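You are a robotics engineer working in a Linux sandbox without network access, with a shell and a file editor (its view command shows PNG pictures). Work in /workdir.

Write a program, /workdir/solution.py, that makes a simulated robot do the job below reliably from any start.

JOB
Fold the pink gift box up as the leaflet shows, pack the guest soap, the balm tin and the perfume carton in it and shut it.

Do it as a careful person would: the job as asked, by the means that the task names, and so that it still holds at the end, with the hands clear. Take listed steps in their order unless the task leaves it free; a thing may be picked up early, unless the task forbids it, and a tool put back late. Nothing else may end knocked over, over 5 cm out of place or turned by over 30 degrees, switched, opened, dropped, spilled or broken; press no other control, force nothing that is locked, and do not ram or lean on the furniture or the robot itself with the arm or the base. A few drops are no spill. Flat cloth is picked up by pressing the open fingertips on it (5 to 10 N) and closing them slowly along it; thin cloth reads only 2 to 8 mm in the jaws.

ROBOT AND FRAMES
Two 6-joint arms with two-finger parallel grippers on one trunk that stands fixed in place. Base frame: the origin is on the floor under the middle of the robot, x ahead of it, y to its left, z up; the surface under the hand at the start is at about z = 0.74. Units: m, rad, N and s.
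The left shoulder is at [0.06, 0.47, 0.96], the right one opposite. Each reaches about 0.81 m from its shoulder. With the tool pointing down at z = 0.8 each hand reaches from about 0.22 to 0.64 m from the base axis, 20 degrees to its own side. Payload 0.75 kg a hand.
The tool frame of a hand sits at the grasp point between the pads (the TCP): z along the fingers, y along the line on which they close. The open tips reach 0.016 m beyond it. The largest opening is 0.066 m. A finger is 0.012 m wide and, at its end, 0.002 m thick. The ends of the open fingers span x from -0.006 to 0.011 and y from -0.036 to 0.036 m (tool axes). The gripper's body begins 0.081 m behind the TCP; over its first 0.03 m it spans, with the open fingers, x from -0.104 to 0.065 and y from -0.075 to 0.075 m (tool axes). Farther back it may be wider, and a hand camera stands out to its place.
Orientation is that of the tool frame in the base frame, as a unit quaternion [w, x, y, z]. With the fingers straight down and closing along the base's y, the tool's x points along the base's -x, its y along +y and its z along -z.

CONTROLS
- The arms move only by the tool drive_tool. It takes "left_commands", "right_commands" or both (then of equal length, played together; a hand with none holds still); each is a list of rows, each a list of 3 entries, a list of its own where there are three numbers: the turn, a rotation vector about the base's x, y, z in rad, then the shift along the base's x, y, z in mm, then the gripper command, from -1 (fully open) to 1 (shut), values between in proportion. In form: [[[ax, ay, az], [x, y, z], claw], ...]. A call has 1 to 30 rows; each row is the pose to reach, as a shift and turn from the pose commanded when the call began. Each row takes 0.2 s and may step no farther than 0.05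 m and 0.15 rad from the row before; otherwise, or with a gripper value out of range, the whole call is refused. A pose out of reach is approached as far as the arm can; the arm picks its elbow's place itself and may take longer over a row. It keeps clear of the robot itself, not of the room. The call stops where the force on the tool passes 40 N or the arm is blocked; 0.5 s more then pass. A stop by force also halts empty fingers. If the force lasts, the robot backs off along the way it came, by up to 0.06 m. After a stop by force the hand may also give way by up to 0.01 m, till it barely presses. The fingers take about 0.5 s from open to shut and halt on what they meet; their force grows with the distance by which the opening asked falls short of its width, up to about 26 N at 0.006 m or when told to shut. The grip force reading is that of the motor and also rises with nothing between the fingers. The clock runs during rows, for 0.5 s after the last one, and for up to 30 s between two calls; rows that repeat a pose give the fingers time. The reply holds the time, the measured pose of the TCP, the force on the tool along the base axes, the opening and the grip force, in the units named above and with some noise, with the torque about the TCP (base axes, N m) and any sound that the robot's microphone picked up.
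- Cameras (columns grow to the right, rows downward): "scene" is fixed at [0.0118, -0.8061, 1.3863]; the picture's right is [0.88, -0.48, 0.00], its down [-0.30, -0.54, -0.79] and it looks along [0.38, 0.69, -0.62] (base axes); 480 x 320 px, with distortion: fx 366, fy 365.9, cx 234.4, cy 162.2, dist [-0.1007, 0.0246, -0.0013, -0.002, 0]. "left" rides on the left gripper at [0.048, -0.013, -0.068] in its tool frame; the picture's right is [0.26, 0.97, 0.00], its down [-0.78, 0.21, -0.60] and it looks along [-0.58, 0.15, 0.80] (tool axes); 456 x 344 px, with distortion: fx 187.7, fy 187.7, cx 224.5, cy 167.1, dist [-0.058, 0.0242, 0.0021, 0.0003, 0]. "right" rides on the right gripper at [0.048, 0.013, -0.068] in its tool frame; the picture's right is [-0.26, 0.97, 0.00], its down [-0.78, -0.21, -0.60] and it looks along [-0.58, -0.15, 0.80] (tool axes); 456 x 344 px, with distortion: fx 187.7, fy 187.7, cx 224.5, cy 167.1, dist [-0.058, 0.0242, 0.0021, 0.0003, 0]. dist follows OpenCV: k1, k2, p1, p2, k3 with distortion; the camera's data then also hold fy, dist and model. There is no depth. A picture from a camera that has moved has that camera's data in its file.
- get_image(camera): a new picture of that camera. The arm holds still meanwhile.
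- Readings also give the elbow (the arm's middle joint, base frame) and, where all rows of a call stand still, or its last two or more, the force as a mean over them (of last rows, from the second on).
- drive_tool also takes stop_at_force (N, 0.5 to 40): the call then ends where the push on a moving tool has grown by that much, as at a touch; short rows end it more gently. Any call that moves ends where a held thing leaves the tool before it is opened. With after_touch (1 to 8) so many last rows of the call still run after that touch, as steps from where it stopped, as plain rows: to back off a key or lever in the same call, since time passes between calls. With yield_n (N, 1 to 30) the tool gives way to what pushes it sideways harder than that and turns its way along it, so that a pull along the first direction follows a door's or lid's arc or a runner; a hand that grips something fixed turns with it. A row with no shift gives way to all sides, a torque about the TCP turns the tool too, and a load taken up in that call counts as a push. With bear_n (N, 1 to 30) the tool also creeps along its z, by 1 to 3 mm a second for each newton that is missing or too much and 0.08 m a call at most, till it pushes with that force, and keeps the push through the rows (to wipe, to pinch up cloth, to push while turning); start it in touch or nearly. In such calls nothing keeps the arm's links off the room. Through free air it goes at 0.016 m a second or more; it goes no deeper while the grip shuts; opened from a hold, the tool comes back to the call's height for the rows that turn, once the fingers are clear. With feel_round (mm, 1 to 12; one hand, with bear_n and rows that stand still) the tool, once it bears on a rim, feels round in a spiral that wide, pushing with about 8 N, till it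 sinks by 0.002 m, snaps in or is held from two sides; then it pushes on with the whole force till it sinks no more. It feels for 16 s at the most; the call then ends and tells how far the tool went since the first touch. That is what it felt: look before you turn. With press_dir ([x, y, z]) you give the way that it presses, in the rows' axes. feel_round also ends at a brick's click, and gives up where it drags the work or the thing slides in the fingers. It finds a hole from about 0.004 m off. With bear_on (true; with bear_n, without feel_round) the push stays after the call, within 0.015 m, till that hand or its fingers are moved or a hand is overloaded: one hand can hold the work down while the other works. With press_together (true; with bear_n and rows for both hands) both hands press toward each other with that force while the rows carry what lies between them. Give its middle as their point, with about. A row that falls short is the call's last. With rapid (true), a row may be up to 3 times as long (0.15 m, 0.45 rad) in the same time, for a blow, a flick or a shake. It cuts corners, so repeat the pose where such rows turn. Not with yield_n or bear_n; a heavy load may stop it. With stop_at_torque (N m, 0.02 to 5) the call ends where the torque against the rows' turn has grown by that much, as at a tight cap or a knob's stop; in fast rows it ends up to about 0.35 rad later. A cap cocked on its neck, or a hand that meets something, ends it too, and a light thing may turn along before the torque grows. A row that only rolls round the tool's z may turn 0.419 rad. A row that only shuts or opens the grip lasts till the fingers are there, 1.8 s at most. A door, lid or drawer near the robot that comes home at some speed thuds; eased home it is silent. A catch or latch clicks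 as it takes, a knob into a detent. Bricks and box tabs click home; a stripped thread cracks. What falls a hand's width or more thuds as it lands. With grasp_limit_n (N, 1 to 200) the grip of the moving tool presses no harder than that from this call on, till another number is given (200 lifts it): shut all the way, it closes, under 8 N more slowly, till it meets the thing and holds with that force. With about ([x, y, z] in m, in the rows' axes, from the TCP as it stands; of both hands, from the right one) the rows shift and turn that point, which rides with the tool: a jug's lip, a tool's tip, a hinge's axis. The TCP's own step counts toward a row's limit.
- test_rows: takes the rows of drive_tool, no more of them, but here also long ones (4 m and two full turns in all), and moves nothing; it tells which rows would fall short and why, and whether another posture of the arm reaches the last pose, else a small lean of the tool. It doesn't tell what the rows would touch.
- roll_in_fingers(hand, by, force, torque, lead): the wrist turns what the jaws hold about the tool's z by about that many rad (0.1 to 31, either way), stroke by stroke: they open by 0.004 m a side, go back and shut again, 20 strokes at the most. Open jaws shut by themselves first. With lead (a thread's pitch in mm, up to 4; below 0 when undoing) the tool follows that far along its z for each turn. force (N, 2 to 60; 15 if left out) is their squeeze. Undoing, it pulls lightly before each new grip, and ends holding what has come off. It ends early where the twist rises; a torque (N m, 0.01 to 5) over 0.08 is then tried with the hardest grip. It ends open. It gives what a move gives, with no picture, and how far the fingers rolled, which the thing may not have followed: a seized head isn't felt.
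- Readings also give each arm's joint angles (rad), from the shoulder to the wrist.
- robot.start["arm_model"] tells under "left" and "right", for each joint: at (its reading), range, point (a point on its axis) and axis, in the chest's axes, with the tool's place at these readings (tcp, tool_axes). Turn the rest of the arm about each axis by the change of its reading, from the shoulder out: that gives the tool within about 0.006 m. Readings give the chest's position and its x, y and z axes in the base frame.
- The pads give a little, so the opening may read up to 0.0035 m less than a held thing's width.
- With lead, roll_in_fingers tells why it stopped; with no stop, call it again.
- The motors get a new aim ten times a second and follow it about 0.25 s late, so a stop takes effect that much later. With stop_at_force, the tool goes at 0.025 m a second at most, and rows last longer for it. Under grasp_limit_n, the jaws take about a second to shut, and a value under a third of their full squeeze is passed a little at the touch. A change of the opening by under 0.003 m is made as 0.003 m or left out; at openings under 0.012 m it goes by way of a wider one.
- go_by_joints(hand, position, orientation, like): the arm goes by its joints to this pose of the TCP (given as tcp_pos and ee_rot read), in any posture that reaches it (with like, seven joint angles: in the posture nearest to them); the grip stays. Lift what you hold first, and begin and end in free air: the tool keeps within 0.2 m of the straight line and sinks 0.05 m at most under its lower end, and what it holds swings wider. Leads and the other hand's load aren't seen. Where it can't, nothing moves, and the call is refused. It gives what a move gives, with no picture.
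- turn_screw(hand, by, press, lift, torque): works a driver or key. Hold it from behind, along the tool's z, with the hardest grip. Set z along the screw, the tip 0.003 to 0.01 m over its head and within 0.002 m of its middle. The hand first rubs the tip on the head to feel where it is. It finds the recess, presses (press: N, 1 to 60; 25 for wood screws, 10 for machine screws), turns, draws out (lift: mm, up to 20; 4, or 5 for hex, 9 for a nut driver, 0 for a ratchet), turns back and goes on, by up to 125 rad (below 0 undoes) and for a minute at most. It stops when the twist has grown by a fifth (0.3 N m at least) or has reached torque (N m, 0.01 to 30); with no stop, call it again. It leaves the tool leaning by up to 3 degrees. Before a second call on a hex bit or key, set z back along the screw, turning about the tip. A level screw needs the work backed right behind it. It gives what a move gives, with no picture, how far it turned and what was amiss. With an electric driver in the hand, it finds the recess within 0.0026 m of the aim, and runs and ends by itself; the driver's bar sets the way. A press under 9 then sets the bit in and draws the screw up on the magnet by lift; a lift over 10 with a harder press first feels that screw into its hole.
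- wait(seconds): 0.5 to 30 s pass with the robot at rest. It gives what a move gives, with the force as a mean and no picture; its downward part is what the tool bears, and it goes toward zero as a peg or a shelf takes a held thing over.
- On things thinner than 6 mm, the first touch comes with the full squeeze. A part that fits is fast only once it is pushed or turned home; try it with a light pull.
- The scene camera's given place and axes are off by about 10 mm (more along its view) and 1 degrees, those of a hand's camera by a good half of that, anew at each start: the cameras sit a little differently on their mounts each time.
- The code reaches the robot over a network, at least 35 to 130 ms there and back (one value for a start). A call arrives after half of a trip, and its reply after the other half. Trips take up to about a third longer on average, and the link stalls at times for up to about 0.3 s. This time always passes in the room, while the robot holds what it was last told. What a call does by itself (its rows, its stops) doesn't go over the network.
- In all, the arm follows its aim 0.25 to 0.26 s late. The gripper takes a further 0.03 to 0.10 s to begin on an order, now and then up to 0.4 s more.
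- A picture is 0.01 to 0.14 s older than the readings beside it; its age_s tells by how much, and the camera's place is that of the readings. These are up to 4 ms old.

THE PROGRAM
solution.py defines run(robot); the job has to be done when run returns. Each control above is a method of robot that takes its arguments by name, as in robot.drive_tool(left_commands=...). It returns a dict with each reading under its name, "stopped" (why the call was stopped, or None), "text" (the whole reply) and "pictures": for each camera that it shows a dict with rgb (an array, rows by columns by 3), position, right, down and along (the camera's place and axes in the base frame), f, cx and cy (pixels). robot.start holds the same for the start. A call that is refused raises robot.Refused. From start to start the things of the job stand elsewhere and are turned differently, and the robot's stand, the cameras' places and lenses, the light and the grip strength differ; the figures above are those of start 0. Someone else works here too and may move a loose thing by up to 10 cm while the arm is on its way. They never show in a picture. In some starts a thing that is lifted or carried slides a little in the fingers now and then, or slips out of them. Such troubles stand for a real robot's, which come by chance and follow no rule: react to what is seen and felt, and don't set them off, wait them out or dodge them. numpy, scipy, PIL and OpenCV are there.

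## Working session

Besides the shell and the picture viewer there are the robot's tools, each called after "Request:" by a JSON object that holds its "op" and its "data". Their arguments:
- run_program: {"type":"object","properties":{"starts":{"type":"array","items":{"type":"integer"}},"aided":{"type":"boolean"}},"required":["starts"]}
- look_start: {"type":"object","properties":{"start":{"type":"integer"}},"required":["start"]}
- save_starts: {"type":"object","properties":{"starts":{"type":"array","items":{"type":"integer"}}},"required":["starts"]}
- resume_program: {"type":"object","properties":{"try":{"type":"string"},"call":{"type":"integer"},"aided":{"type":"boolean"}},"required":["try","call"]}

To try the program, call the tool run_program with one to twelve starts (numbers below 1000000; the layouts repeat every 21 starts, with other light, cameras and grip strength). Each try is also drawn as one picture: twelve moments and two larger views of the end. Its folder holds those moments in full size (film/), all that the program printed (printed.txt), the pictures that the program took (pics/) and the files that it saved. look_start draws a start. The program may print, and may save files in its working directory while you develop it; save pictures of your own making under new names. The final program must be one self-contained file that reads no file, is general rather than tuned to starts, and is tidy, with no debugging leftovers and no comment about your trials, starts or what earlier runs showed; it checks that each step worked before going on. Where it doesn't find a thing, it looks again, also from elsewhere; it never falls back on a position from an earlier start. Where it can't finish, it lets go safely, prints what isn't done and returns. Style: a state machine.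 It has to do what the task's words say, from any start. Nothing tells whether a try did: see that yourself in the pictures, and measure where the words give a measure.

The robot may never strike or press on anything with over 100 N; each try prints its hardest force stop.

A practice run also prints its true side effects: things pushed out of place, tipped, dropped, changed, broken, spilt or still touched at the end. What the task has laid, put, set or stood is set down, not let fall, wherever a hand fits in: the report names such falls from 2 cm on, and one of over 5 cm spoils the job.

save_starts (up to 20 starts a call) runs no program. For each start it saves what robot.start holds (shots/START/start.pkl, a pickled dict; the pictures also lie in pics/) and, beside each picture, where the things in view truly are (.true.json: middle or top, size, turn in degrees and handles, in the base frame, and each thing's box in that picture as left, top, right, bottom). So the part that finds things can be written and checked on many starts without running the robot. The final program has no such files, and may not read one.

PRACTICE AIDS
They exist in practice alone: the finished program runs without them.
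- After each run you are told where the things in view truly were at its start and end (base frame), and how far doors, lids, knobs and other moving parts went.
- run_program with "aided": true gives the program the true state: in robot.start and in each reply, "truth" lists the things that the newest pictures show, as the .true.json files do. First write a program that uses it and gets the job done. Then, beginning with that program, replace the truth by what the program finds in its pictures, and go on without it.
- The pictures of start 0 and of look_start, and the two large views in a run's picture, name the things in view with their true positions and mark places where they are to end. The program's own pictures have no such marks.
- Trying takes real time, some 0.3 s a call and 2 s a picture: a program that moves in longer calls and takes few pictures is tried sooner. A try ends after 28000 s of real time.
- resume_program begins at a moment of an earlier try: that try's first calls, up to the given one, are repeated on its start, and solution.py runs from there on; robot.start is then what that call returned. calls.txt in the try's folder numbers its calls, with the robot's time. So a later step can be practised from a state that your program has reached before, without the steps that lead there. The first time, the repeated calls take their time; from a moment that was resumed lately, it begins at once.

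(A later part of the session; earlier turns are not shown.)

```bash
cd /workdir && sed -n 401,700p src/50_job.py; cat dev/wrap.py; cat mk.sh tr.sh d.sh
```

```text
        self.work(arm, *[pressing(level, width - 3).pushing(z=-5)] * 3, grasp_limit_n=EDGE_GRIP)
        # An outer tip that sticks on the table draws the hand outward as the jaws close.
        drawn = (arm.goal().p - arm.pose().p)[:2] @ cs(leaf.azimuth + self.box.place[2])
        inset -= np.clip(drawn - 1.5, 0, 5)
        self.work(arm, *[pressing(level, width - 3)] * 3, *map(pressing, np.linspace(level, -lift, 8)))
        held = arm.width > leaf.depth - 12
        free = pressing(-4, width + 7)
        self.work(arm, pressing(-4), free, free, free, free.pushing(), free.pushing().raised(20))
        if not held:
            self.dip[arm] = np.clip(self.dip[arm] + (-0.5 if drawn > 2.5 else 0.35), 1, 5)
            raise Trouble(f"the edge of the {spoken(leaf.name)} slipped off the finger")

    def swing(self, arm, leaf, angle, radius=0.7, extra=0, last_tilt=25):
        """Slip a fingertip under a prised panel and fold it over by an angle; it springs back."""
        self.work(arm, leaf.wedge(arm, leaf.depth + 14, 60), leaf.wedge(arm, leaf.depth + 12, 15),
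                  grasp_limit_n=HARD_GRIP)
        self.work(arm, leaf.wedge(arm, leaf.depth + 10, 2.8), leaf.wedge(arm, leaf.depth - 10, 2.8, 1.5), step=5)
        way = [leaf.under(arm, a, radius * leaf.depth, 1.5 + a / 60 + np.interp(a, (130, 145), (0, extra)),
                          np.interp(a, (50, 110), (42, last_tilt))) for a in np.linspace(20, angle, 14)]
        self.work(arm, *way, step=8)
        self.work(arm, *[pose.pushing() for pose in way[:1:-1]], leaf.wedge(arm, leaf.depth + 10, 70), step=15)

    def fold(self, arm, leaf, angle, extra=0):
        """Crease a panel by swinging it over."""
        self.attempt("folding the " + spoken(leaf.name), 8)
        self.unsure = [leaf.name]
        if self.box[leaf.name] < 10:
            self.prise(arm, leaf)
        self.pin(self.other(arm), leaf.pin(self.other(arm)), 18)
        self.swing(arm, leaf, angle, extra=extra)
        self.box[leaf.name] = sprung_back(angle)
        self.look(leaf.name, at=leaf.sight())

    def sides(self):
        for end in ENDS:
            if self.box["side", end] < 58:
                self.fold(self.hand_at(end), side_leaf(end), 141)
                return "sides"
        return "ears"

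    def ears(self):
        for end, (name, way, angle) in product(ENDS, (("front ear", -1, 155), ("back ear", 1, 150))):
            if self.box[name, end] < 62:
                self.attempt("folding the ears", 9)
                self.fold_ear(self.hand_at(end), (name, end), way, angle)
                self.look(("side", end))
                return "ears"
        return "advance"

    def check_pinch(self, arm, what):
        if not 1 < arm.width < 5:
            raise Trouble(f"the {what} isn't in the fingers")

    def fold_ear(self, arm, ear, way, angle):
        """Pinch an ear and turn it in by an angle; it springs back."""
        name, end = ear
        grip = ear_grip(arm, end, way, self.box[ear], self.box["side", end])
        self.unsure = [ear, ("side", end)]
        self.hover(arm, grip.opened(30).raised(60))
        self.work(arm, grip.opened(30), grip, grip, grip, step=20)
        self.check_pinch(arm, name)
        self.work(arm, *[ear_grip(arm, end, way, a) for a in np.linspace(self.box[ear], angle, 10)], step=12)
        self.check_pinch(arm, name)
        self.box[ear] = sprung_back(angle - 8)
        self.work(arm, *[ear_grip(arm, end, way, a) for a in np.linspace(angle, 104, 4)])
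        free = ear_grip(arm, end, way, 104).opened(36)
        self.work(arm, free, free, free, free.raised(60))

    def hook(self):
        """Crease the top of the front wall beforehand, so that it will hook over the ears."""
        right, left = self.arms
        if self.box["top"] + self.box["inner"] > 62:
            return "front"
        self.attempt("creasing the top of the front wall", 5)
        self.unsure = ["top", "front"]
        if self.box["top"] + self.box["inner"] < 12:
            self.prise(right, TOP_LEAF)
        self.pin(left, TOP_LEAF.pin(left), 20)
        self.swing(right, TOP_LEAF, 50, last_tilt=42)
        self.swing(right, TOP_LEAF._replace(width=0), 155, 0.52, 3, 42)
        self.box["top"] = 74
        self.look("top", "front", at=TOP_LEAF.sight())
        return "hook"

    def land(self, end):
        self.work(self.left, brace(self.left, end, FULL_OPEN, 75))
        self.work(self.left, brace(self.left, end, FULL_OPEN), brace(self.left, end, FULL_OPEN, 4, PRESS), step=12)

    def draw(self, end):
        self.work(self.left, *[brace(self.left, end, width, 4, PRESS) for width in np.r_[np.linspace(66, 39, 8), 39]])

    def leave(self, end):
        self.work(self.left, *[brace(self.left, end, width, height)
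                               for width, height in ((39, 4), (44, 7), (52, 8), (60, 8), (60, 75))], step=20)

    def walls_stand(self):
        return min(self.box[name] for name in SIDES + ["front"]) > 78

    def front(self):
        """Roll the front wall over the ears and lock it; a click tells that it is locked."""
        if self.walls_stand() and self.rig.clicks:
            return "advance"
        self.attempt("locking the front wall", 5)
        self.unsure, self.rig.clicks = FRONT + SIDES, 0
        if self.walls_stand():
            self.hover(self.right, front_grip(self.right).opened(50).raised(50))
            self.work(self.right, front_grip(self.right).opened(50))
        else:
            self.roll()
        self.lock()
        for name, angle in zip(SIDES + FRONT_EARS + FRONT, (88, 88, 90, 90, 89, 81, 98)):
            self.box[name] = angle
        self.look(*self.unsure)
        return "front"

    def roll(self):
        """Stand the front wall up and hook its top over one ear, then over the other."""
        right, left = self.arms
        if self.box["front"] < 8:
            self.pin(left, touch(left, (25, 36, 4), -90, 44), 18)
            self.work(right, nip(right, 0, 30, 70), nip(right, 0, 30), step=20)
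            self.work(right, *[nip(right, 0)] * 4, *[nip(right, a, force=3) for a in (10, 20, 30, 38)], step=10)
            self.work(right, nip(right, 14), *[nip(right, 14, 30)] * 3, nip(right, 14, 30, 60), step=20)
            self.box["front"] = 12
            self.look("front", at=(0, -30, 10))
        self.land(1)
        self.work(right, before_front(right, -150, 45), before_front(right, -135, 10))
        self.work(right, before_front(right, -115, 2), before_front(right, -100, 2),
                  before_front(right, -88, 3).pushing(y=2), front_push(right, 22, 3),
                  front_push(right, 40, 4), front_push(right, 55, 4.5), step=8)
        self.draw(1)
        self.work(right, front_push(right, 60, 4.5), front_push(right, 75, 5), front_push(right, 88, 6.5), step=8)
        self.work(right, *[front_roll(right, -22, 30, 10, 20).pushing(y=5.5)] * 2, step=5)
        self.work(right, *[front_roll(right, -22, 30, 0, 20).pushing(y=4, z=-12)] * 2, step=5)
        self.leave(1)
        self.land(-1)
        self.work(right, *[front_roll(right, -22, 30, 8, 20).pushing(y=5.5)] * 2, step=5)
        self.draw(-1)
        self.work(right, front_roll(right, -12, 30).pushing(y=4, z=-3),
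                  front_roll(right, 5, 28).pushing(y=1, z=-10), step=5)
        self.leave(-1)
        self.rest(left)
        for dip, height in ((22, 24), (40, 21), (60, 20), (75, 18)):
            self.work(right, *[front_roll(right, dip, height).pushing(z=-12)] * 2, step=4)

    def lock(self):
        """Pinch the inner wall against the front wall until its tabs snap into their slots."""
        right = self.right
        pinch = touch(right, (0, -50, 13), 90, 0)
        self.work(right, *[pinch] * 5, step=20)
        for _ in range(4):
            if right.width < 11.5:
                break
            low = pinch.raised(-6.5)
            self.work(right, *[pinch.opened(26)] * 3, *[low.opened(26).pushing(z=-5)] * 2)
            self.work(right, *[low] * 4)
        locked = right.width < 11.5
        self.work(right, *[pinch.raised(-1).pushing(z=-6)] * 2)
        self.work(right, *[pinch.opened(30)] * 3, pinch.opened(30).raised(77), step=20)
        if not self.rig.clicks and locked:
            self.work(right, rim_hold(right, z=75))
            self.work(right, rim_hold(right), *[rim_hold(right).pushing(z=-14)] * 2, rim_hold(right, z=75), step=10)

    def tuck(self):
        """Crease the back ears fully against the side walls, so that they clear the back wall."""
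        for ear in BACK_EARS:
            if self.box[ear] < 86:
                self.attempt("creasing the back ears", 6)
                arm, angles = self.hand_at(ear[1]), np.linspace(74, 172, 9)
                self.pin(self.other(arm), floor_pin(self.other(arm), ear[1]), 14)
                self.work(arm, ear_squeeze(arm, ear[1], 74, 18).raised(45), grasp_limit_n=HARD_GRIP)
                self.work(arm, ear_squeeze(arm, ear[1], 74, 18), *[ear_squeeze(arm, ear[1], a, -2) for a in angles],
                          *[ear_squeeze(arm, ear[1], 172).opened(0)] * 2, step=15)
                width = arm.width
                self.work(arm, *[ear_squeeze(arm, ear[1], a, 12) for a in angles[:0:-1]],
                          ear_squeeze(arm, ear[1], 90, 12).raised(45))
                self.look()
                self.box[ear] = 90 if 4 < width < 11 else 80
                return "tuck"
        return "wings"

    def wings(self):
        for end in ENDS:
            if self.box["wing", end] < 80:
                self.fold(self.hand_at(end), wing_leaf(end, self.stages[0].lean), 178, 2)
                return "wings"
        return "advance"

    def flap(self):
        if self.box["flap"] < 48:
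            self.fold(self.left, FLAP_LEAF, 125)
            return "flap"
        return "back"

    def back(self):
        """Tip the box to get a finger under the lid, and fold the back wall up."""
        right, left = self.arms
        if self.box["back"] > 20:
            return "pack"
        self.attempt("folding the back wall", 4)
        self.unsure = ["back", "lid"]
        grip = front_grip(right)
        self.hover(right, grip.opened(34).raised(50))
        self.work(right, grip.opened(34), step=20)
        self.work(right, *[grip] * 4, front_grip(right, 8), front_grip(right, 16), step=5)
        self.work(left, behind_lid(left, 270, 120), behind_lid(left, 250, 50), behind_lid(left, 230, 12), behind_lid(left, 170, 14), step=20)
        self.work(right, front_grip(right, 8), grip, grip.pushing(z=-10), step=5)
        way = [lid_push(left, back, max(8, self.box["lid"]), out, 0, 1.5)
               for back, out in ((15, 75), (30, 60), (45, 45), (60, 45), (82, 45))]
        self.work(left, *way, step=12)
        self.work(left, *[pose.pushing() for pose in way[:0:-1]], behind_lid(left, 230, 60), behind_lid(left, 240, 130), step=20)
        self.work(right, grip, *[grip.opened(34)] * 3, grip.opened(34).raised(50))
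        self.box["back"] = 33
        self.look("back", "lid", at=(0, 50, 40))
        return "back"

    # ---- packing and shutting

    def pack(self):
        for gift in GIFTS:
            if gift not in self.packed:
                self.attempt("packing the " + gift.name, 7)
                arm = self.gift_hand(gift)
                self.rest(*self.arms)
                grip, place = self.pick(arm, gift)
                berth = placed(V(BERTH[gift]), self.box.place)[0] + self.box.place[2] * UP
                self.put(arm, gift, grip, place, berth, CARD)
                quality, place = fit_gift([self.rig.picture(arm)], gift, berth)
                if quality < 0.55 or norm((place - berth)[:2]) > 18:
                    raise Trouble(f"the {gift.name} doesn't lie in its place in the box")
                self.go(arm, *self.rising(arm, 160))
                self.packed.add(gift)
                self.look(at=(0, 30, 40))
                return "pack"
        return "shut"

    def shut(self):
        """Raise the lid, press its flap in behind the front wall and press the lid home."""
        right, left = self.arms
        back, lid = self.box["back"], max(self.box["lid"], 5)
        if back > 80 and back + lid > 172:
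            return "done"
        self.attempt("shutting the lid", 4)
        self.unsure = ["back", "lid", "flap"]
        self.hover(right, rim_hold(right, z=75))
        self.work(right, rim_hold(right), rim_hold(right).pushing(z=-16), step=10)
        self.work(left, behind_lid(left, 240, 150), behind_lid(left, 230, 60),
                  lid_push(left, back, lid, 56, off=20), grasp_limit_n=HARD_GRIP)
        self.work(left, *[lid_push(left, a, lid, 56, np.interp(a + lid, (25, 50, 65, 95), (0, 30, 46, 62)), 1.4)
                          for a in np.linspace(back + 10, 90, 4)],
                  *[lid_push(left, 90, a, 56, 62, 2) for a in (max(lid, 25), 50)], step=8)
        self.work(left, lid_push(left, 90, 51, 56, 62))
        self.work(right, rim_hold(right), rim_hold(right, -43, 52), rim_hold(right, -80, 53),
                  before_flap(right, -95, 80), step=10)
        self.work(right, viewpoint(right, V(0, -20, 40), 230, 55, lean=5))
        self.box["back"], self.box["lid"] = 90, 51
        for lid in (64, None):
            self.measure(["back", "lid"])
            pose = left.pose()
            tip = pose.p + pose.R @ V(2.5, -pose.width / 2 - 1, TIP) - self.box.place * V(1, 1, 0)
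            x, y, z = tip @ Rz(self.box.place[2])
            out = np.hypot(y - WALL_Y, z - 42.5)
            if lid:
                self.work(left, *[straddle(left, lid, x, out)] * 2, step=5)
                self.box["back"], self.box["lid"] = 90, lid
        lid = self.box["lid"] + self.box["back"] - 90

        def hold(angle, y=0, z=0):
            return straddle(left, angle, x, out).pushing(y=-y, z=-z)

        flap = self.box["flap"]
        self.work(right, before_flap(right, -95, 80))
        self.work(right, flap_push(right, lid, flap, off=10), flap_push(right, lid, flap), step=5)
        self.work_both([flap_push(right, lid, a, 4) for a in (78, 92, 106)],
                       [hold(64, y) for y in (0, 0, 1, 2, 3)], 4)
        self.work_both([flap_push(right, a, 106, 4) for a in np.linspace(lid, 77, 9)],
                       [hold(64 + (79 - lid) * t, 3, t) for t in np.linspace(0, 1, 9)], 100)
        self.work_both([before_flap(right, -48, 47).pushing(y=3), before_flap(right, -56, 50), before_flap(right, -70, 58)],
                       [hold(84, 3, 5), hold(84, 3, 5), hold(86, 1, 5), hold(88, 0, 5)], 4)
        self.work(right, before_flap(right, -110, 80))
        self.work(left, hold(90, 0, 6), step=5)
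        self.work(left, hold(90), hold(82), step=2)
        self.box["back"], self.box["lid"], self.box["flap"] = 88, 92, 88
        self.look("back", "lid", at=(0, 0, 30))
        return "shut"


def run(robot):
    Job(robot).run()


# ======== development only ========
import pickle, glob, time, copy, traceback
np.set_printoptions(precision=1,suppress=True,linewidth=200)
import builtins
OUT=[]
def print(*a):
    t=' '.join(map(str,a)); OUT.append(t); open('detail.txt','a').write(t+'\n')
LOG=[]; TRUTH={}; SNAP={}; LAST={}
def tplace(t): return V(t['centre'][0]*1000,t['centre'][1]*1000,t['yaw'])
def tname(n): return 'pink gift box '+({'front':'front wall','top':'wall top','inner':'inner wall','back':'back wall','flap':'lid flap'}.get(n,n) if isinstance(n,str) else ('right ' if n[1]>0 else 'left ')+n[0].replace('wing','lid wing'))
def short(n): return n if isinstance(n,str) else ''.join(w[0] for w in n[0].split())+'+-'[n[1]<0]
def note(r):
    LAST.update({k:v for k,v in r.items() if k!='pictures'})
    for t in r.get('truth') or []: TRUTH[t['name']]=t
    if r.get('heard'): print('   heard',r['heard'])
    if r.get('stopped'): print('   STOP',r['stopped'][:110],[f'{f.name}:{f.lineno}' for f in traceback.extract_stack()[-8:-4]])
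_call=Rig.call
def call(self,tool,**k):
    r=_call(self,tool,**k); note(r); LOG.append(dict(tool=tool,k=k,r=r,truth=dict(TRUTH))); return r
Rig.call=call
def key(r): return (round(r['clock'],1),tuple(r['left_tcp_pos']))
_step=Job.step
def step(self):
    robot=self.rig.robot; self.rig.robot=None; s=self.sightings
    if self.state not in ('survey','clear','drag','sharpen','plan'): self.sightings=[]
    SNAP[key(LAST)]=pickle.dumps(freeze(self)); self.rig.robot=robot; self.sightings=s
    print(f'[{len(LOG)}] {LAST["clock"]:.1f} {self.state}')
    if self.state==globals().get('STOP'): return 'done'
    return _step(self)
Job.step=step
def tbox(T=TRUTH): return Box(np.r_[tplace(T['pink gift box']),[T.get(tname(p.name),{}).get('now',0) for p in PANELS[1:]]])
SEEN={}
def state():
    if 'pink gift box' not in TRUTH: return ''
    b=tbox(); t=TRUTH['pink gift box']; o=''
    for n,v in [('@',tuple(int(round(x)) for x in b.place)),('tilt',t.get('tilt'))]+[(short(p.name),round(b[p.name])) for p in PANELS[1:]]:
        if SEEN.get(n,0)!=v and (n in('@','tilt') or abs(SEEN.get(n,0)-v)>1): o+=f' {n}={v}'.replace(', ',','); SEEN[n]=v
    return o
_mb=measure_box
def measure_box(views,box,unsure,search=False):
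    b=_mb(views,box,unsure,search); m=misfit(views,b,JOB.room.leaflet)
    LOG[-1]['look']=dict(cams=[(v.eye,v.axes) for v in views],prior=box.values.copy(),unsure=list(unsure),search=search,out=b.values.copy())
    if 'pink gift box' in TRUTH:
        t=tbox(); e=wrap(b.values-t.values)
        print(f'  LOOK err{e[:3]} mis {m:.3f}',' '.join(f'{short(p.name)} {b[p.name]:.0f}/{t[p.name]:.0f}' for p in PANELS[1:] if (p.name in unsure and not search) or abs(b[p.name]-t[p.name])>4),'|'+state())
    else: print(f'  LOOK {b.place} mis {m:.3f}',' '.join(f'{short(n)} {b[n]:.0f}' for n in unsure))
    return b
_mis=misfit
def misfit(views,box,leaflet=None):
    m=_mis(views,box,leaflet)
    if traceback.extract_stack()[-2].name=='check_box': print(f'.{len(LOG)-1} hovermis {m:.3f}')
    return m
_cal=calibrate
def calibrate(arms,s,blank):
    b,m=_cal(arms,s,blank); print('  CAL',[len(g) for g in s],round(m,2),b.place-(tbox().place if TRUTH else 0),*[np.degrees(a.offset) for a in arms]); return b,m
_fg=find_gift
def find_gift(v,g,room):
    p=_fg(v,g,room)
    if v: print('  GIFT',g.name,p,'' if p is None or g.name not in TRUTH else wrap(p-tplace(TRUTH[g.name]),V(1e4,1e4,180)))
    return p
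_move=Rig.move
def move(self,ways,*a,**k):
    try: _move(self,ways,*a,**k)
    finally:
        f=[x for x in traceback.extract_stack()[:-1] if x.name not in('go','work','work_both')][-1]; o=f'    .{len(LOG)-1} {f.name}:{f.lineno}'
        pl=JOB.box.place if JOB.box else ZERO; B=Rz(pl[2])
        for arm in ways:
            P,G=arm.pose(),arm.goal(); o+=f' {arm.name[0]}{(P.p+TIP*P.R[:,2]-pl*V(1,1,0))@B} e{(P.p+TIP*P.R[:,2]-G.p-TIP*G.R[:,2])@B} w{arm.width:.1f}'
        print(' '.join(o.split()).replace('[ ','['),'|'+state())
Rig.move=move
def freeze(o):
    import io
    class P(pickle.Pickler):
        def persistent_id(s,x): return x.__name__ if isinstance(x,type) and globals().get(x.__name__) is x else ('G',x.name) if isinstance(x,Gift) else None
    f=io.BytesIO(); P(f).dump(o); return f.getvalue()
def thaw(b):
    import io
    class U(pickle.Unpickler):
        def persistent_load(s,n): return globals()[n] if isinstance(n,str) else [g for g in GIFTS if g.name==n[1]][0]
    return U(io.BytesIO(b)).load()
def run(robot):
    note(robot.start); LOG.append(dict(tool='start',r=robot.start,truth=dict(TRUTH))); t0=time.process_time()
    if robot.start['clock']>0:
        S=pickle.load(open(f'/workdir/runs/{FROM}/snap.pkl','rb')); k=min(S,key=lambda k:abs(k[0]-robot.start['clock'])); print('resume',k,robot.start['clock'])
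        job=thaw(pickle.loads(S[k])); job.rig.robot=robot; LAST.setdefault('left_tcp_pos',k[1])
        if 'AT' in globals(): job.state=AT
        n=max(int(l.split()[0]) for l in open(f'/workdir/runs/{FROM}/calls.txt') if float(l.split()[1])<=robot.start['clock']+0.01); LOG.extend([dict(tool='old')]*n)
        if 'fix' in globals(): fix(job)
    else: job=Job(robot)
    globals()['JOB']=job
    try:
        job.run()
        if 'after' in globals(): after(job)
    except Exception as e:
        print('EXC',repr(e),[f'{f.name}:{f.lineno}' for f in traceback.extract_tb(e.__traceback__)][-6:])
    finally:
        print('calls',len(LOG),'pics',sum(l['tool']=='get_image' for l in LOG),'cpu',round(time.process_time()-t0),'clock',LAST['clock'])
        builtins.print('\n'.join([o for o in OUT if o[0]!='.'][-2:]))
        job.rig.robot=None; SNAP[(1e9,0)]=pickle.dumps(freeze(job)) if globals().get('KEEP') else None
        pickle.dump(LOG,open('log.pkl','wb')); pickle.dump(SNAP,open('snap.pkl','wb'))
#!/bin/bash
# usage: mk.sh files... -> solution.py
cat "$@" > /workdir/solution.py; python3 -m py_compile /workdir/solution.py
#!/bin/bash
for d in /workdir/runs/$(printf %03d $1)_start*; do echo "== $(basename $d) $(tail -1 $d/detail.txt)"; grep -v '^\.' $d/detail.txt | awk '/^\[/{l=$1} /Trouble|EXC|Gave/{print l, $0}' | cut -c1-130; done
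#!/bin/bash
# d.sh RUN START [from to]: overview, or details between two calls
f=$(ls /workdir/runs/$(printf %03d $1)_start$2/detail.txt)
if [ -z "$3" ]; then grep -v '^\.' $f; else awk -v a=$3 -v b=$4 '{ if (match($0,/^[.[][0-9]+/)) n=substr($0,2,RLENGTH-1)+0; if (n>=a && n<=b) print }' $f; fi
```

```bash
cd /workdir && cat src/30_vision.py
```

```text
# ---------------------------------------------------------------- seeing

# The table top as a grid of cells.
CELL = 4
GROUND = np.stack(np.meshgrid(np.arange(100., 900, CELL), np.arange(-760., 760, CELL), 0,
                              indexing="ij"), -1)[:, :, 0]


def camera_pose(picture):
    u, _, vt = np.linalg.svd(V(picture["right"], picture["down"], picture["along"]).T)
    return 1000 * V(*picture["position"]) - TABLE, u @ vt


def grown(mask, size):
    """The mask widened by size pixels, or narrowed if size is negative."""
    disc = cv2.getStructuringElement(cv2.MORPH_ELLIPSE, (2 * abs(size) + 1,) * 2)
    return (cv2.dilate if size > 0 else cv2.erode)(mask.astype(np.uint8), disc) > 0


def filled(mask):
    """The mask without its holes and its thin lines."""
    solid = np.uint8(grown(grown(mask, -1), 1))
    cv2.drawContours(solid, cv2.findContours(solid, cv2.RETR_EXTERNAL, cv2.CHAIN_APPROX_SIMPLE)[0], -1, 1, -1)
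    return solid > 0


class View:
    """An undistorted picture, its camera and its pixels sorted by colour."""

    def __init__(self, picture, arm=None):
        self.arm = arm
        if arm:
            self.joints, self.width = arm.joints, arm.width
        self.eye, self.axes = arm.eye(arm.joints) if arm else camera_pose(picture)
        self.focus = V(picture["f"], picture.get("fy", picture["f"]))
        self.centre = V(picture["cx"], picture["cy"])
        lens = np.c_[np.r_[np.diag(self.focus), [[0, 0]]], np.r_[self.centre, 1]]
        rgb = cv2.undistort(np.float32(picture["rgb"]), lens, V(*picture.get("dist", [0] * 5)))
        self.shape = rgb.shape[:2]

        # Colours count relative to the blue table's, which cancels the camera's cast.
        r, g, b = cv2.split(np.log(cv2.GaussianBlur(rgb, (0, 0), 0.8) + 4))
        bluish = (b - r > 0.07) & (g > 3.8)
        red, blue, light = r - g, b - g, g
        cast = [np.median(c[bluish]) if bluish.sum() > 1500 else usual
                for c, usual in ((red, -0.12), (blue, 0.12), (light, 4.8))]
        red, blue, light = red - cast[0], blue - cast[1], light - cast[2]
        self.table = (red - blue < np.minimum(0.15, 0.22 + 0.15 * light)) & (red < 0.13) & (light > -1.1)
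        self.pink = ((red > 0.27 - 0.15 * np.minimum(light, 0)) & (light > -0.8)
                     & (red + 2 * blue > 0.06) & (red - 2 * blue > 0.36))
        self.pale = ~self.table & ~self.pink & (light > -0.1)
        olive = (blue < -0.17) & (red + 0.2 * blue < 0.095) & (light > -0.5)
        golden = (blue < -0.3) & (red > 0.17) & (light > -1)
        cream = filled(self.pale | olive | golden)
        self.gifts = {SOAP: (blue < -0.08) & (red < 0.14), TIN: (blue < -0.12) & (red > 0.14),
                      CARTON: (red > 0.4) & (red - 2 * blue < 0.36) & (light < 0)}
        self.blobs = {SOAP: cream, TIN: cream, CARTON: filled(grown(grown(self.gifts[CARTON], 2), -2))}
        sharp = cv2.GaussianBlur(rgb, (0, 0), 0.6)
        self.grey = sharp.mean(2)
        self.redness = sharp[..., 0] - np.exp(cast[0]) * sharp[..., 1]

    def pixels(self, points, error=np.zeros(6)):
        """Where the points show, with the camera turned and shifted by error."""
        return self.project((points - self.eye - error[3:]) @ rot(np.radians(error[:3])) @ self.axes)

    def project(self, points):
        return points[..., :2] / np.maximum(points[..., 2:], 5) * self.focus + self.centre

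    def hit(self, pixels, height):
        """Where the rays through the pixels come down to a height."""
        rays = ((pixels - self.centre) / self.focus) @ self.axes[:, :2].T + self.axes[:, 2]
        return self.eye + rays * (height - self.eye[2]) / np.minimum(rays[..., 2:], -1e-3)

    def correct(self, error):
        self.eye, self.axes = self.eye + error[3:], rot(np.radians(error[:3])) @ self.axes

    def cover(self, solids, zoom=1, error=np.zeros(6)):
        """The pixels that convex solids, given by their corners, cover."""
        mask = np.zeros(np.multiply(self.shape, zoom), np.uint8)
        corners = np.int32(16 * ((self.pixels(np.vstack(solids), error) + 0.5) * zoom - 0.5))
        for part in np.split(corners, np.cumsum([len(solid) for solid in solids[:-1]], dtype=int)):
            cv2.fillConvexPoly(mask, cv2.convexHull(part), 1, shift=4)
        return mask.view(bool)

    def support(self, solids, good, bad):
        """How many more good pixels than bad ones the solids cover."""
        mask = self.cover(solids)
        return np.count_nonzero(mask & good) - np.count_nonzero(mask & bad)

    def from_above(self, image, height=0):
        """An image's values on the grid of the table, for things of that height."""
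        at = np.float32(self.pixels(GROUND + height * UP))
        return cv2.remap(np.float32(image), at, None, cv2.INTER_LINEAR)


def sample(image, pixels, order=1):
    return map_coordinates(image, [pixels[..., 1], pixels[..., 0]], order=order)


def across(project, points, along, outward):
    """The pixels of edge points and the unit vectors there that lead out across the edge."""
    pixels = project(points)
    normals = unit(project(points + 0.1 * along) - pixels)[:, ::-1] * V(1, -1)
    side = np.sum(normals * (project(points + 0.1 * outward) - pixels), 1, keepdims=True)
    return pixels, np.where(side < 0, -normals, normals)


def find_edges(image, inside, outside, pixels, normals, reach):
    """Where along each normal the image falls from an inside pixel to an outside one."""
    steps = np.arange(-reach - 3, reach + 3.1, 0.5)
    line = pixels[:, None] + steps[:, None] * normals[:, None]
    values = sample(image, line)
    fall = values[:, 4:-6] - values[:, 6:-4]
    before, here, after = fall[:, :-2], fall[:, 1:-1], fall[:, 2:]
    merit = (here * (here >= before) * (here > after) / (1 + (steps[6:-6] / reach) ** 2)
             * sample(inside, line[:, 2:-10], 0) * sample(outside, line[:, 12:], 0))
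    best = np.arange(len(line)), merit.argmax(1)
    found = merit[best] > 2
    shift = steps[6:-6][best[1]] + (0.25 * (before - after) / (before + after - 2 * here - 1e-6))[best]
    return found, (pixels + shift[:, None] * normals)[found], normals[found]


def climb(score, x, steps, halvings=3):
    """Raise score(x) by trying steps along each coordinate, ever shorter ones."""
    best, moves = score(x), np.diag(np.asarray(steps, float))
    for _ in range(halvings):
        before = -np.inf
        while best > before:
            before = best
            for move in np.r_[moves, -moves]:
                value = score(x + move)
                if value > best:
                    best, x = value, x + move
        moves = moves / 2
    return best, x


def refine(errors, x, prior, spread, scale, noise):
    """One robust Gauss-Newton step; values with no spread stay as they are."""
    free = spread > 0
    e = errors(x)
    J = np.transpose([(errors(x + 1e-3 * d) - e) / 1e-3 for d in np.diag(spread)[free]])
    away, step = (x - prior)[free] / spread[free], np.zeros(free.sum())
    for _ in range(6):
        weighted = J.T / (1 + ((e + J @ step) / scale) ** 2) / noise ** 2
        step = -np.linalg.solve(weighted @ J + np.eye(len(step)), weighted @ e + away)
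    return x + step @ np.diag(spread)[free]


def outline_marks(view, box, error, reach):
    """Match the model's outline with the edges between card and table in a view."""
    points, turns = box.edges()
    along, face = np.einsum("nij,nj->ni", turns, EDGE_ALONG), turns[..., 2]
    pixels, normals = across(lambda p: view.pixels(p, error), points, along, np.cross(along, face))
    free = ~sample(view.cover(box.polygons(), 3, error), (pixels + normals + 0.5) * 3 - 0.5, 0)
    # The outline runs along the outer face of upright card and along the top of level card.
    outer = np.sign(np.sum((view.pixels(points + face, error) - pixels) * normals, 1))
    depth = CARD / 2 * outer * (1 - face[:, 2] ** 2) + 1.1 * face[:, 2] * np.abs(face[:, 2])
    pixels = view.pixels(points + depth[:, None] * face, error)
    found, pixels, normals = find_edges(view.redness, view.pink, view.table,
                                        pixels[free], normals[free], reach)
    index = np.flatnonzero(free)[found]
    return index, depth[index, None], pixels, normals


def fit_outline(views, box, spread, camera_spread, reaches):
    """Fit the box and the cameras to the outline: the box, the cameras' errors, the matches."""
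    size = len(box.values)
    x = prior = np.r_[box.values, np.zeros(6 * len(views))]
    spread = np.r_[spread, np.tile(np.repeat(camera_spread, 3), len(views))]

    def errors(x):
        points, turns = Box(x[:size]).edges()
        return np.concatenate([
            np.sum((view.pixels(points[i] + depth * turns[i, :, 2], error) - pixels) * normals, 1)
            for view, error, (i, depth, pixels, normals) in zip(views, x[size:].reshape(-1, 6), marks)])

    for reach in reaches:
        marks = [outline_marks(view, Box(x[:size]), error, reach)
                 for view, error in zip(views, x[size:].reshape(-1, 6))]
        x = refine(errors, x, prior, spread, reach / 3, reach * 0.7)
    return Box(x[:size]), x[size:].reshape(-1, 6), np.count_nonzero(np.abs(errors(x)) < 1)


def find_blank(views):
    """The flat blank's rough place, from its shape alone."""
    votes = sum(view.from_above(1.0 * view.pink - view.table - view.pale) for view in views)
    best = -np.inf, None
    for yaw in range(-180, 180, 6):
        shape = np.zeros((129, 129), np.float32)
        for corners in Box((0, 0, yaw)).polygons():
            cv2.fillPoly(shape, [np.int32(corners[:, 1::-1] / CELL + 64.5)], 1)
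        match = cv2.filter2D(votes, -1, shape, borderType=cv2.BORDER_CONSTANT)
        if match.max() > best[0]:
            best = match.max(), GROUND.reshape(-1, 3)[match.argmax()] + V(0, 0, yaw)
    return Box(best[1])


def locate_camera(view, blank):
    """Put the view's camera where the flat blank shows it to be; tell if that worked."""
    seen = climb(lambda place: view.support(Box(place).polygons(), view.pink, view.table),
                 blank.place, (24, 24, 6))[1]
    turn = Rz(blank.place[2] - seen[2])
    view.eye = turn @ (view.eye - seen * V(1, 1, 0)) + blank.place * V(1, 1, 0)
    view.axes = turn @ view.axes
    _, errors, matches = fit_outline([view], blank, 0 * blank.values, (4, 20) if view.arm else (1, 15),
                                     (18, 12, 8, 5, 3, 2, 2))
    view.correct(errors[0])
    return matches > 90 and misfit([view], blank) < 0.02


def misfit(views, box, leaflet=None):
    """The share of the model's pixels in which the views contradict it."""
    wrong = right = 0
    for view in views:
        mask = view.cover(box.polygons())
        pink = view.pink if leaflet is None else view.pink & ~view.cover([placed(LEAFLET, leaflet)])
        labels = cv2.connectedComponents(np.uint8(grown(pink, -1)))[1]
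        card = np.isin(labels, labels[mask]) & (labels > 0)
        wrong += np.count_nonzero(grown(mask, -2) & view.table | card & ~grown(mask, 2))
        right += np.count_nonzero(mask & view.pink)
    return (wrong + 10) / (right + 10)


def measure_box(views, box, unsure, search=False):
    """Fit the box to the views; of the creases, only the unsure ones may have changed much."""
    def score(values):
        polygons = Box(values).polygons()
        return sum(view.support(polygons, view.pink, view.table) for view in views)

    def slide(values, shifts):
        place = max((values[:3] + shift for shift in shifts), key=lambda p: score(np.r_[p, values[3:]]))
        return np.r_[climb(lambda p: score(np.r_[p, values[3:]]), place, (12, 12, 4))[1], values[3:]]

    far = product(range(-120, 121, 30), range(-120, 121, 30), range(-45, 46, 15))
    values = slide(box.values, far if search else [ZERO])
    spread = np.r_[30, 30, 10, np.full(len(PANELS) - 1, 2.0)]
    for index in (PANEL_INDEX[name] + 2 for name in unsure):
        tries = np.tile(values, (17, 1))
        tries[1:, index] = np.arange(0, 121, 8)
        values = max(tries, key=lambda v: score(v) - 2 * abs(v[index] - box.values[index]))
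        spread[index] = 15
    fitted = fit_outline(views, Box(slide(values, [ZERO])), spread, (0.15, 0.7), (8, 5, 3, 2, 2))[0]
    return Box(np.where(spread > 2, fitted.values, box.values))


def finger_edges(arm, width):
    """Points on the fingers' outline in the tool frame, with the way along and out."""
    edges = []
    for s, (back, front, tip, slope, flare) in ((arm.side, (-2.37, 7.44, 17.25, 0.102, 0.249)),
                                                (-arm.side, (-2.48, 7.29, 17.75, 0.203, 0.199))):
        corner, outer = V(back, s * width / 2, tip), V(front, s * (width / 2 + 2), tip)
        for start, along, outward, distances in (
                (corner, V(-slope, 0, -1), V(-1, 0, 0), np.arange(2, 40, 3)),
                (corner, V(1, 0, 0), UP, np.linspace(2, 8, 6)),
                (outer, V(0.27, s * flare, -1), V(1, s, 0), np.arange(4, 32, 2.5))):
            edges += [(start + d * along, along, outward) for d in distances]
    return np.array(edges).transpose(1, 0, 2)


def finger_errors(arm, views, reach):
    """Find the fingers' outline; gives a function that tells how far a camera mount misses it."""
    def project(points, error=arm.mount_error):
        eye, axes = arm.eye_in_hand(error)
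        return views[0].project((points - eye) @ axes)

    marks = []
    for view in views:
        points, along, outward = finger_edges(arm, view.width)
        behind = view.table | view.pink | view.pale
        dark = view.grey < 0.6 * np.median(view.grey[behind])
        found, pixels, normals = find_edges(-view.grey, dark, behind & ~dark,
                                            *across(project, points, along, outward), reach)
        marks.append((points[found], pixels, normals))
    points, pixels, normals = map(np.vstack, zip(*marks))
    return lambda error: np.sum((project(points, error) - pixels) * normals, 1)


OFFSET_SPREAD = np.radians([0.9, 0.7, 0.7, 2.5, 2, 2.5])
MOUNT_SPREAD = V(0.6, 0.6, 0.6, 4, 4, 4)


def fit_mount(arm, views):
    """Find how the camera sits on the hand from where the fingers show."""
    for reach in (24, 16, 10, 6, 4, 3):
        arm.mount_error = refine(finger_errors(arm, views, reach), arm.mount_error, 0,
                                 MOUNT_SPREAD, reach / 3, reach)


def calibrate(arms, sightings, blank):
    """Fit the joints' offsets and the cameras' mounts to where the cameras were found.

    sightings holds a list for each place that the blank has had, the present one last:
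    the views with their cameras' poses in the box frame. Gives the blank and the typical miss.
    """
    fingers = [finger_errors(arm, [view for group in sightings for view, _, _ in group
                                   if view.arm is arm][-6:], 3) for arm in arms]

    def misses(x):
        for arm, values in zip(arms, x[:24].reshape(2, 12)):
            arm.offset, arm.mount_error = values[:6], values[6:]
        out = []
        for group, place in zip(sightings, x[24:].reshape(-1, 3)):
            for view, eye, axes in group:
                p, R = view.arm.eye(view.joints)
                ahead = placed(V(eye + 130 * axes[:, 2]), place)[0] - p - 130 * R[:, 2]
                out.append(np.r_[3 * np.degrees(rotvec(Rz(place[2]) @ axes @ R.T)), ahead])
        return np.ravel(out)

    def errors(x):
        return np.concatenate([misses(x)] + [f(arm.mount_error) for f, arm in zip(fingers, arms)])

    def place_from(view, eye, axes):
        p, R = view.arm.eye(view.joints)
        turn = R @ axes.T
        return V(*(p - turn @ eye)[:2], np.degrees(np.arctan2(turn[1, 0], turn[0, 0])))

    places = np.ravel([place_from(*group[0]) for group in sightings])
    x = np.r_[np.ravel([(arm.offset, arm.mount_error) for arm in arms]), places]
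    spread = np.r_[np.tile(np.r_[OFFSET_SPREAD, MOUNT_SPREAD], 2), [200] * len(places)]
    for scale in (30, 10, 4, 2, 2):
        x = refine(errors, x, np.r_[np.zeros(24), places], spread, scale, 1)
    return Box(x[-3:]), np.percentile(np.abs(misses(x)), 80)


def find_leaflet(views, blank, room):
    """The leaflet's place, from the part of the table that it hides; None if there is none."""
    classes = []
    for view in views:
        spots = view.hit(np.dstack(np.indices(view.shape)[::-1]), 0)
        printed = view.pale | view.pink & ~view.cover(blank.polygons())
        classes.append((view, printed & (room.on_table(spots) > 0)))

    def score(place):
        return sum(view.support([placed(LEAFLET, place)], printed, view.table)
                   for view, printed in classes)

    guesses = np.array(list(product(range(480, 800, 60), range(-400, 401, 100), (-35, 0, 35))))
    support, place = climb(score, max(guesses, key=score), (32, 32, 12), 5)
    return place if support > 3000 else None


def find_table(views):
    """The outline of the table top as far as it has been seen: rows (a, b, c) of a x + b y + c < 0."""
    seen = np.zeros(GROUND.shape[:2], bool)
    for view in views:
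        steep = norm(GROUND - view.eye, axis=2) < 2.6 * view.eye[2]
        seen |= steep & grown(view.from_above(grown(view.table, -1)) > 0.5, -4)
    return ConvexHull(GROUND[grown(seen, 4)][:, :2]).equations


def fit_gift(views, gift, place):
    """Fit a gift's outline near a place: how well it fits (up to 1) and its place."""
    classes = [(view, view.blobs[gift], ~view.blobs[gift] & (view.table | view.pink))
               for view in views]
    corners = gift_corners(gift)

    def score(place):
        return sum(view.support([placed(corners, place)], good, bad) for view, good, bad in classes)

    starts = [place + V(0, 0, turn) for turn in ((0,) if gift is TIN else (0, 45, 90, 135))]
    support, place = max((climb(score, start, (8, 8, 12), 5) for start in starts), key=lambda f: f[0])
    area = sum(np.count_nonzero(view.cover([placed(corners, place)])) for view in views)
    return support / (area + 20), place


def find_gift(views, gift, room):
    """The place of the blob on the table that is most like the gift, or None."""
    best = 0.35, None
    for view in views:
        count, labels, stats, middles = cv2.connectedComponentsWithStats(np.uint8(view.blobs[gift]))
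        own = np.bincount(labels[view.gifts[gift]], minlength=count)
        for area, share, middle in zip(stats[1:, 4], own[1:], middles[1:]):
            if area < 60 or share < 0.45 * area:
                continue
            place = view.hit(middle, gift.height / 2)
            size = np.count_nonzero(view.cover([placed(gift_corners(gift), place)]))
            if room.free(place) > 0 and 0.5 * size < area < 1.6 * size:
                quality, place = fit_gift([view], gift, place)
                mask = view.cover([placed(gift_corners(gift), place)])
                around = (view.table | view.pink)[grown(mask, 4) & ~grown(mask, 2)]
                quality -= (1 - around.mean()) / 2 + norm(place[:2] - view.eye[:2]) / 4000
                if quality > best[0]:
                    best = quality, place
    return best[1]
```

```bash
cd /workdir && for s in 1 26 27 30 37 40; do echo "=== $s"; grep -B4 -A2 'STOP' runs/057_start$s/detail.txt | cut -c1-260; done
```

```text
=== 1
.268 leave:1729 l[-74.3 9.3 79.4] e[0.3 -0.3 -1.1] w60.0 | @=(398,26,1) front=87 top=95 inner=23 s+=90 s-=90 fe+=89
.269 rest:1340 l[-100.9 325.4 308.8] e[-1.3 -0.2 4.9] w66.0 |
.270 roll:1780 r[-3.5 -43.3 20.5] e[-6. -0.4 -9.3] w32.8 | @=(398,25,1) top=98 inner=35
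.271 roll:1780 r[-3.6 -45.2 15. ] e[-6.1 -0.6 -10. ] w28.0 | @=(398,22,1) inner=45
   STOP stopped in row 3 (right hand): the held thing left the tool; the commanded pose is now the measured one ['roll:1780', 'work:1326', 'go:1322', 'move:1990']
.273 roll:1780 r[-3.3 -46.7 12.9] e[-5.8 0.8 -8.7] w20.4 | @=(397,23,2) inner=60
.274 roll:1780 r[-2.9 -47.7 11.8] e[-5.4 2.6 -7.2] w20.4 |
--
.336 hover:1359 l[-101.5 157.6 64.9] e[3.2 -1.7 -4.3] w43.2 |
.337 hovermis 0.011
.338 lever:1636 l[-96.7 157.4 4.9] e[2.5 -1.9 2.2] w47.2 |
.339 lever:1637 l[-98.8 157.8 4.4] e[-3.1 -1.6 1.4] w42.8 |
   STOP stopped in row 7 (left hand): the force on the tool passed its limit at 47 N (the readings are from after the  ['lever:1641', 'work:1326', 'go:1322', 'move:1990']
.340 lever:1641 l[-99.5 157.5 5. ] e[0. -0. 0.] w39.2 | @=(309,1,-89)
Trouble at 'wings': stopped in row 7 (left hand): the force on the tool passed its limit at 47 N (the readings are from after the stop); the commanded pose is now the measured one
=== 26
.257 leave:1729 l[73.4 11.2 75.1] e[-1.2 1.7 -5.4] w60.5 | @=(384,-1,1) front=82 top=85 s+=87 fe-=114
.258 land:1722 l[-79.1 8.8 80.2] e[-1.5 -0.7 -0.6] w66.0 |
.259 land:1723 l[-79.4 11.5 10.2] e[-1.8 1.9 0.4] w65.1 | fe+=88
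.260 roll:1773 r[-6.3 -42.1 45.1] e[-8.8 5.1 -1. ] w38.4 | front=84 top=68 inner=1 s+=82 s-=76 fe+=90 fe-=100
   STOP stopped in row 9 (left hand): the force on the tool passed its limit at 40 N (the readings are from after the  ['draw:1726', 'work:1326', 'go:1322', 'move:1990']
.261 draw:1726 l[-68. 11. 9.9] e[0. -0. 0.] w43.9 | @=(388,3,3) front=75 top=70 s+=79 s-=86 fe+=86 fe-=88
Trouble at 'front': stopped in row 9 (left hand): the force on the tool passed its limit at 40 N (the readings are from after the stop); the commanded pose is now the measured one
=== 27
.288 leave:1729 l[-73.8 11. 79.8] e[0.8 1.5 -0.7] w59.8 | @=(398,-36,1) front=86 top=95 inner=20 s+=89 s-=89 fe+=89
.289 rest:1340 l[-104.9 390.7 308.8] e[-2.3 2.8 4.7] w65.8 |
.290 roll:1780 r[-4. -42.9 21.8] e[-6.5 -0. -8.1] w32.2 | front=88 top=98 inner=31
.291 roll:1780 r[-4.1 -45.3 16.8] e[-6.6 -0.7 -8.1] w26.9 | @=(398,-39,1) inner=44
   STOP stopped in row 3 (right hand): the held thing left the tool; the commanded pose is now the measured one ['roll:1780', 'work:1326', 'go:1322', 'move:1990']
.293 roll:1780 r[-4.4 -47.1 13.3] e[-6.9 0.4 -8.2] w20.6 | inner=59
.294 roll:1780 r[-4.1 -47.9 12.8] e[-6.6 2.4 -6.3] w19.9 |
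--
.469 hover:1359 l[1.8 222.2 64. ] e[-0.7 -0.5 -3.7] w42.7 |
.470 hovermis 0.000
.471 lever:1636 l[1.7 216.5 3.2] e[-0.8 -0.7 2.1] w45.8 |
.472 lever:1637 l[2.3 216.5 2.1] e[-0.2 2.7 0.7] w38.1 | @=(395,-38,1)
   STOP stopped in row 7 (left hand): the force on the tool passed its limit at 43 N (the readings are from after the  ['lever:1641', 'work:1326', 'go:1322', 'move:1990']
.473 lever:1641 l[2.6 217.5 2.2] e[-0. -0. 0.] w37.1 |
Trouble at 'flap': stopped in row 7 (left hand): the force on the tool passed its limit at 43 N (the readings are from after the stop); the commanded pose is now the measured one
=== 30
.267 leave:1729 l[-75. 8.6 80.9] e[-0.4 -0.9 0.4] w60.3 | @=(401,15,1) front=87 top=94 inner=27 s+=89 s-=89 fe+=89
.268 rest:1340 l[-107.3 341.9 308.7] e[-0.1 0.8 4.4] w65.9 |
.269 roll:1780 r[-4.4 -44.3 19.3] e[-6.9 -1.4 -10.6] w31.8 | @=(401,14,1) top=98 inner=38
.270 roll:1780 r[-4.7 -45.5 14.6] e[-7.2 -0.9 -10.3] w28.5 | @=(401,12,1) inner=46
   STOP stopped in row 3 (right hand): the held thing left the tool; the commanded pose is now the measured one ['roll:1780', 'work:1326', 'go:1322', 'move:1990']
.272 roll:1780 r[-4.4 -47.7 11.4] e[-6.9 -0.2 -10.1] w20.7 | inner=60
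.273 roll:1780 r[-4.4 -47.9 11. ] e[-6.9 2.5 -8.1] w20.7 |
--
.339 lever:1641 l[-94.5 162. 12.7] e[-1.2 3.2 -0.2] w35.2 | w-=26
.340 lever:1644 l[-100.4 159.5 19.5] e[-1.6 0.7 -8.3] w45.9 | @=(356,-3,-90) w-=9
.341 lever:1636 l[-94.7 158.8 5.9] e[0.6 0. 1.5] w53.6 |
.342 lever:1637 l[-96.1 159.6 5.5] e[-4.3 0.8 0.9] w51.1 | @=(357,-2,-90)
   STOP stopped in row 9 (left hand): the force on the tool passed its limit at 46 N (the readings are from after the  ['lever:1641', 'work:1326', 'go:1322', 'move:1990']
.343 lever:1641 l[-96.5 159.3 4.9] e[-0. 0. 0.] w46.6 | @=(358,0,-89)
Trouble at 'wings': stopped in row 9 (left hand): the force on the tool passed its limit at 46 N (the readings are from after the stop); the commanded pose is now the measured one
=== 37
.265 leave:1729 l[73. 11.1 76.8] e[-1.6 1.6 -3.7] w59.4 | @=(404,17,1) front=86 top=77 s+=87 fe+=89 fe-=116
.266 land:1722 l[-78.7 8.4 79.8] e[-1.1 -1.2 -1.1] w65.5 |
.267 land:1723 l[-77.6 11.4 11.2] e[-0. 1.8 1.4] w64.8 |
.268 roll:1773 r[-7.1 -39.5 44.3] e[-9.6 7.7 -1.7] w38.2 | top=64 inner=6 s+=83 s-=77 fe+=92 fe-=102
   STOP stopped in row 9 (left hand): the force on the tool passed its limit at 40 N (the readings are from after the  ['draw:1726', 'work:1326', 'go:1322', 'move:1990']
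.269 draw:1726 l[-70.5 9.6 11.1] e[-0. -0. 0.] w51.8 | @=(409,25,3) front=70 top=70 s+=76 fe+=84 fe-=84
Trouble at 'front': stopped in row 9 (left hand): the force on the tool passed its limit at 40 N (the readings are from after the stop); the commanded pose is now the measured one
--
.302 leave:1729 l[-72.7 9.3 80.2] e[1.9 -0.2 -0.3] w60.1 | @=(412,2,-2) s-=90
.303 rest:1340 l[-134.9 347.7 308.3] e[-3.3 3.2 4.5] w65.9 |
.304 roll:1780 r[-1.3 -44.7 21.5] e[-3.8 -1.8 -8.3] w32.0 | @=(412,1,-2) top=98 inner=33
.305 roll:1780 r[-2.3 -47.1 14.7] e[-4.8 -2.6 -10.2] w26.6 | @=(412,0,-2) inner=49
   STOP stopped in row 3 (right hand): the held thing left the tool; the commanded pose is now the measured one ['roll:1780', 'work:1326', 'go:1322', 'move:1990']
.307 roll:1780 r[-2.3 -48.5 12.9] e[-4.8 -0.9 -8.6] w20.5 | @=(411,0,-1) inner=60
.308 roll:1780 r[-2.1 -48.1 13.9] e[-4.6 2.2 -5.2] w20.5 |
--
.370 hover:1359 l[-105.5 156.9 64.2] e[-0.6 -1.9 -6.6] w42.8 |
.371 hovermis 0.000
.372 lever:1636 l[-96.5 155.7 6.8] e[2.8 -3.1 2.5] w47.2 |
.373 lever:1637 l[-99.5 156.4 6. ] e[-3.7 -2.4 1.5] w40.3 | @=(339,1,-89)
   STOP stopped in row 7 (left hand): the force on the tool passed its limit at 45 N (the readings are from after the  ['lever:1641', 'work:1326', 'go:1322', 'move:1990']
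.374 lever:1641 l[-100.3 157. 7.3] e[0. 0. 0.] w37.4 | @=(339,2,-89)
Trouble at 'wings': stopped in row 7 (left hand): the force on the tool passed its limit at 45 N (the readings are from after the stop); the commanded pose is now the measured one
=== 40
.234 swing:1656 r[5.5 -104.9 39. ] e[3. -4.8 -2.6] w50.5 | top=29 inner=15
.235 swing:1657 r[4.2 -133.1 86.6] e[1.7 0.1 -0.8] w50.0 | top=9 inner=3
.236 swing:1651 r[2.2 -153.2 14.1] e[-0.3 0.5 -1.5] w0.0 |
.237 swing:1653 r[1.5 -141.3 1.7] e[-1. -9.5 -1.8] w0.0 |
   STOP stopped in row 4 (left hand): the force on the tool passed its limit at 40 N (the readings are from after the  ['swing:1656', 'work:1326', 'go:1322', 'move:1990']
.238 swing:1656 r[7.4 -137.4 4.8] e[-0. 0. 0.] w0.0 | @=(402,14,3)
Trouble at 'hook': stopped in row 4 (left hand): the force on the tool passed its limit at 40 N (the readings are from after the stop); the commanded pose is now the measured one
--
.436 pick:1491 l[153.2 284.5 76.5] e[-0. -0.3 -1.2] w65.9 |
  GIFT guest soap [553.3 261.2 -79.8] [11.3 -5.8 -0.8]
.438 pick:1501 l[150.3 285.5 4.8] e[-3.4 2. -3. ] w59.9 |
.439 pick:1502 l[150.3 285.5 3.8] e[-3.4 2. -4. ] w41.6 |
   STOP stopped in row 8 (left hand): the held thing left the tool; the commanded pose is now the measured one ['pack:1863', 'put:1513', 'go:1322', 'move:1990']
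.441 put:1513 l[141.9 265. 127.9] e[-0.7 -2.7 -0.8] w10.5 |
Trouble at 'pack': stopped in row 8 (left hand): the held thing left the tool; the commanded pose is now the measured one
```

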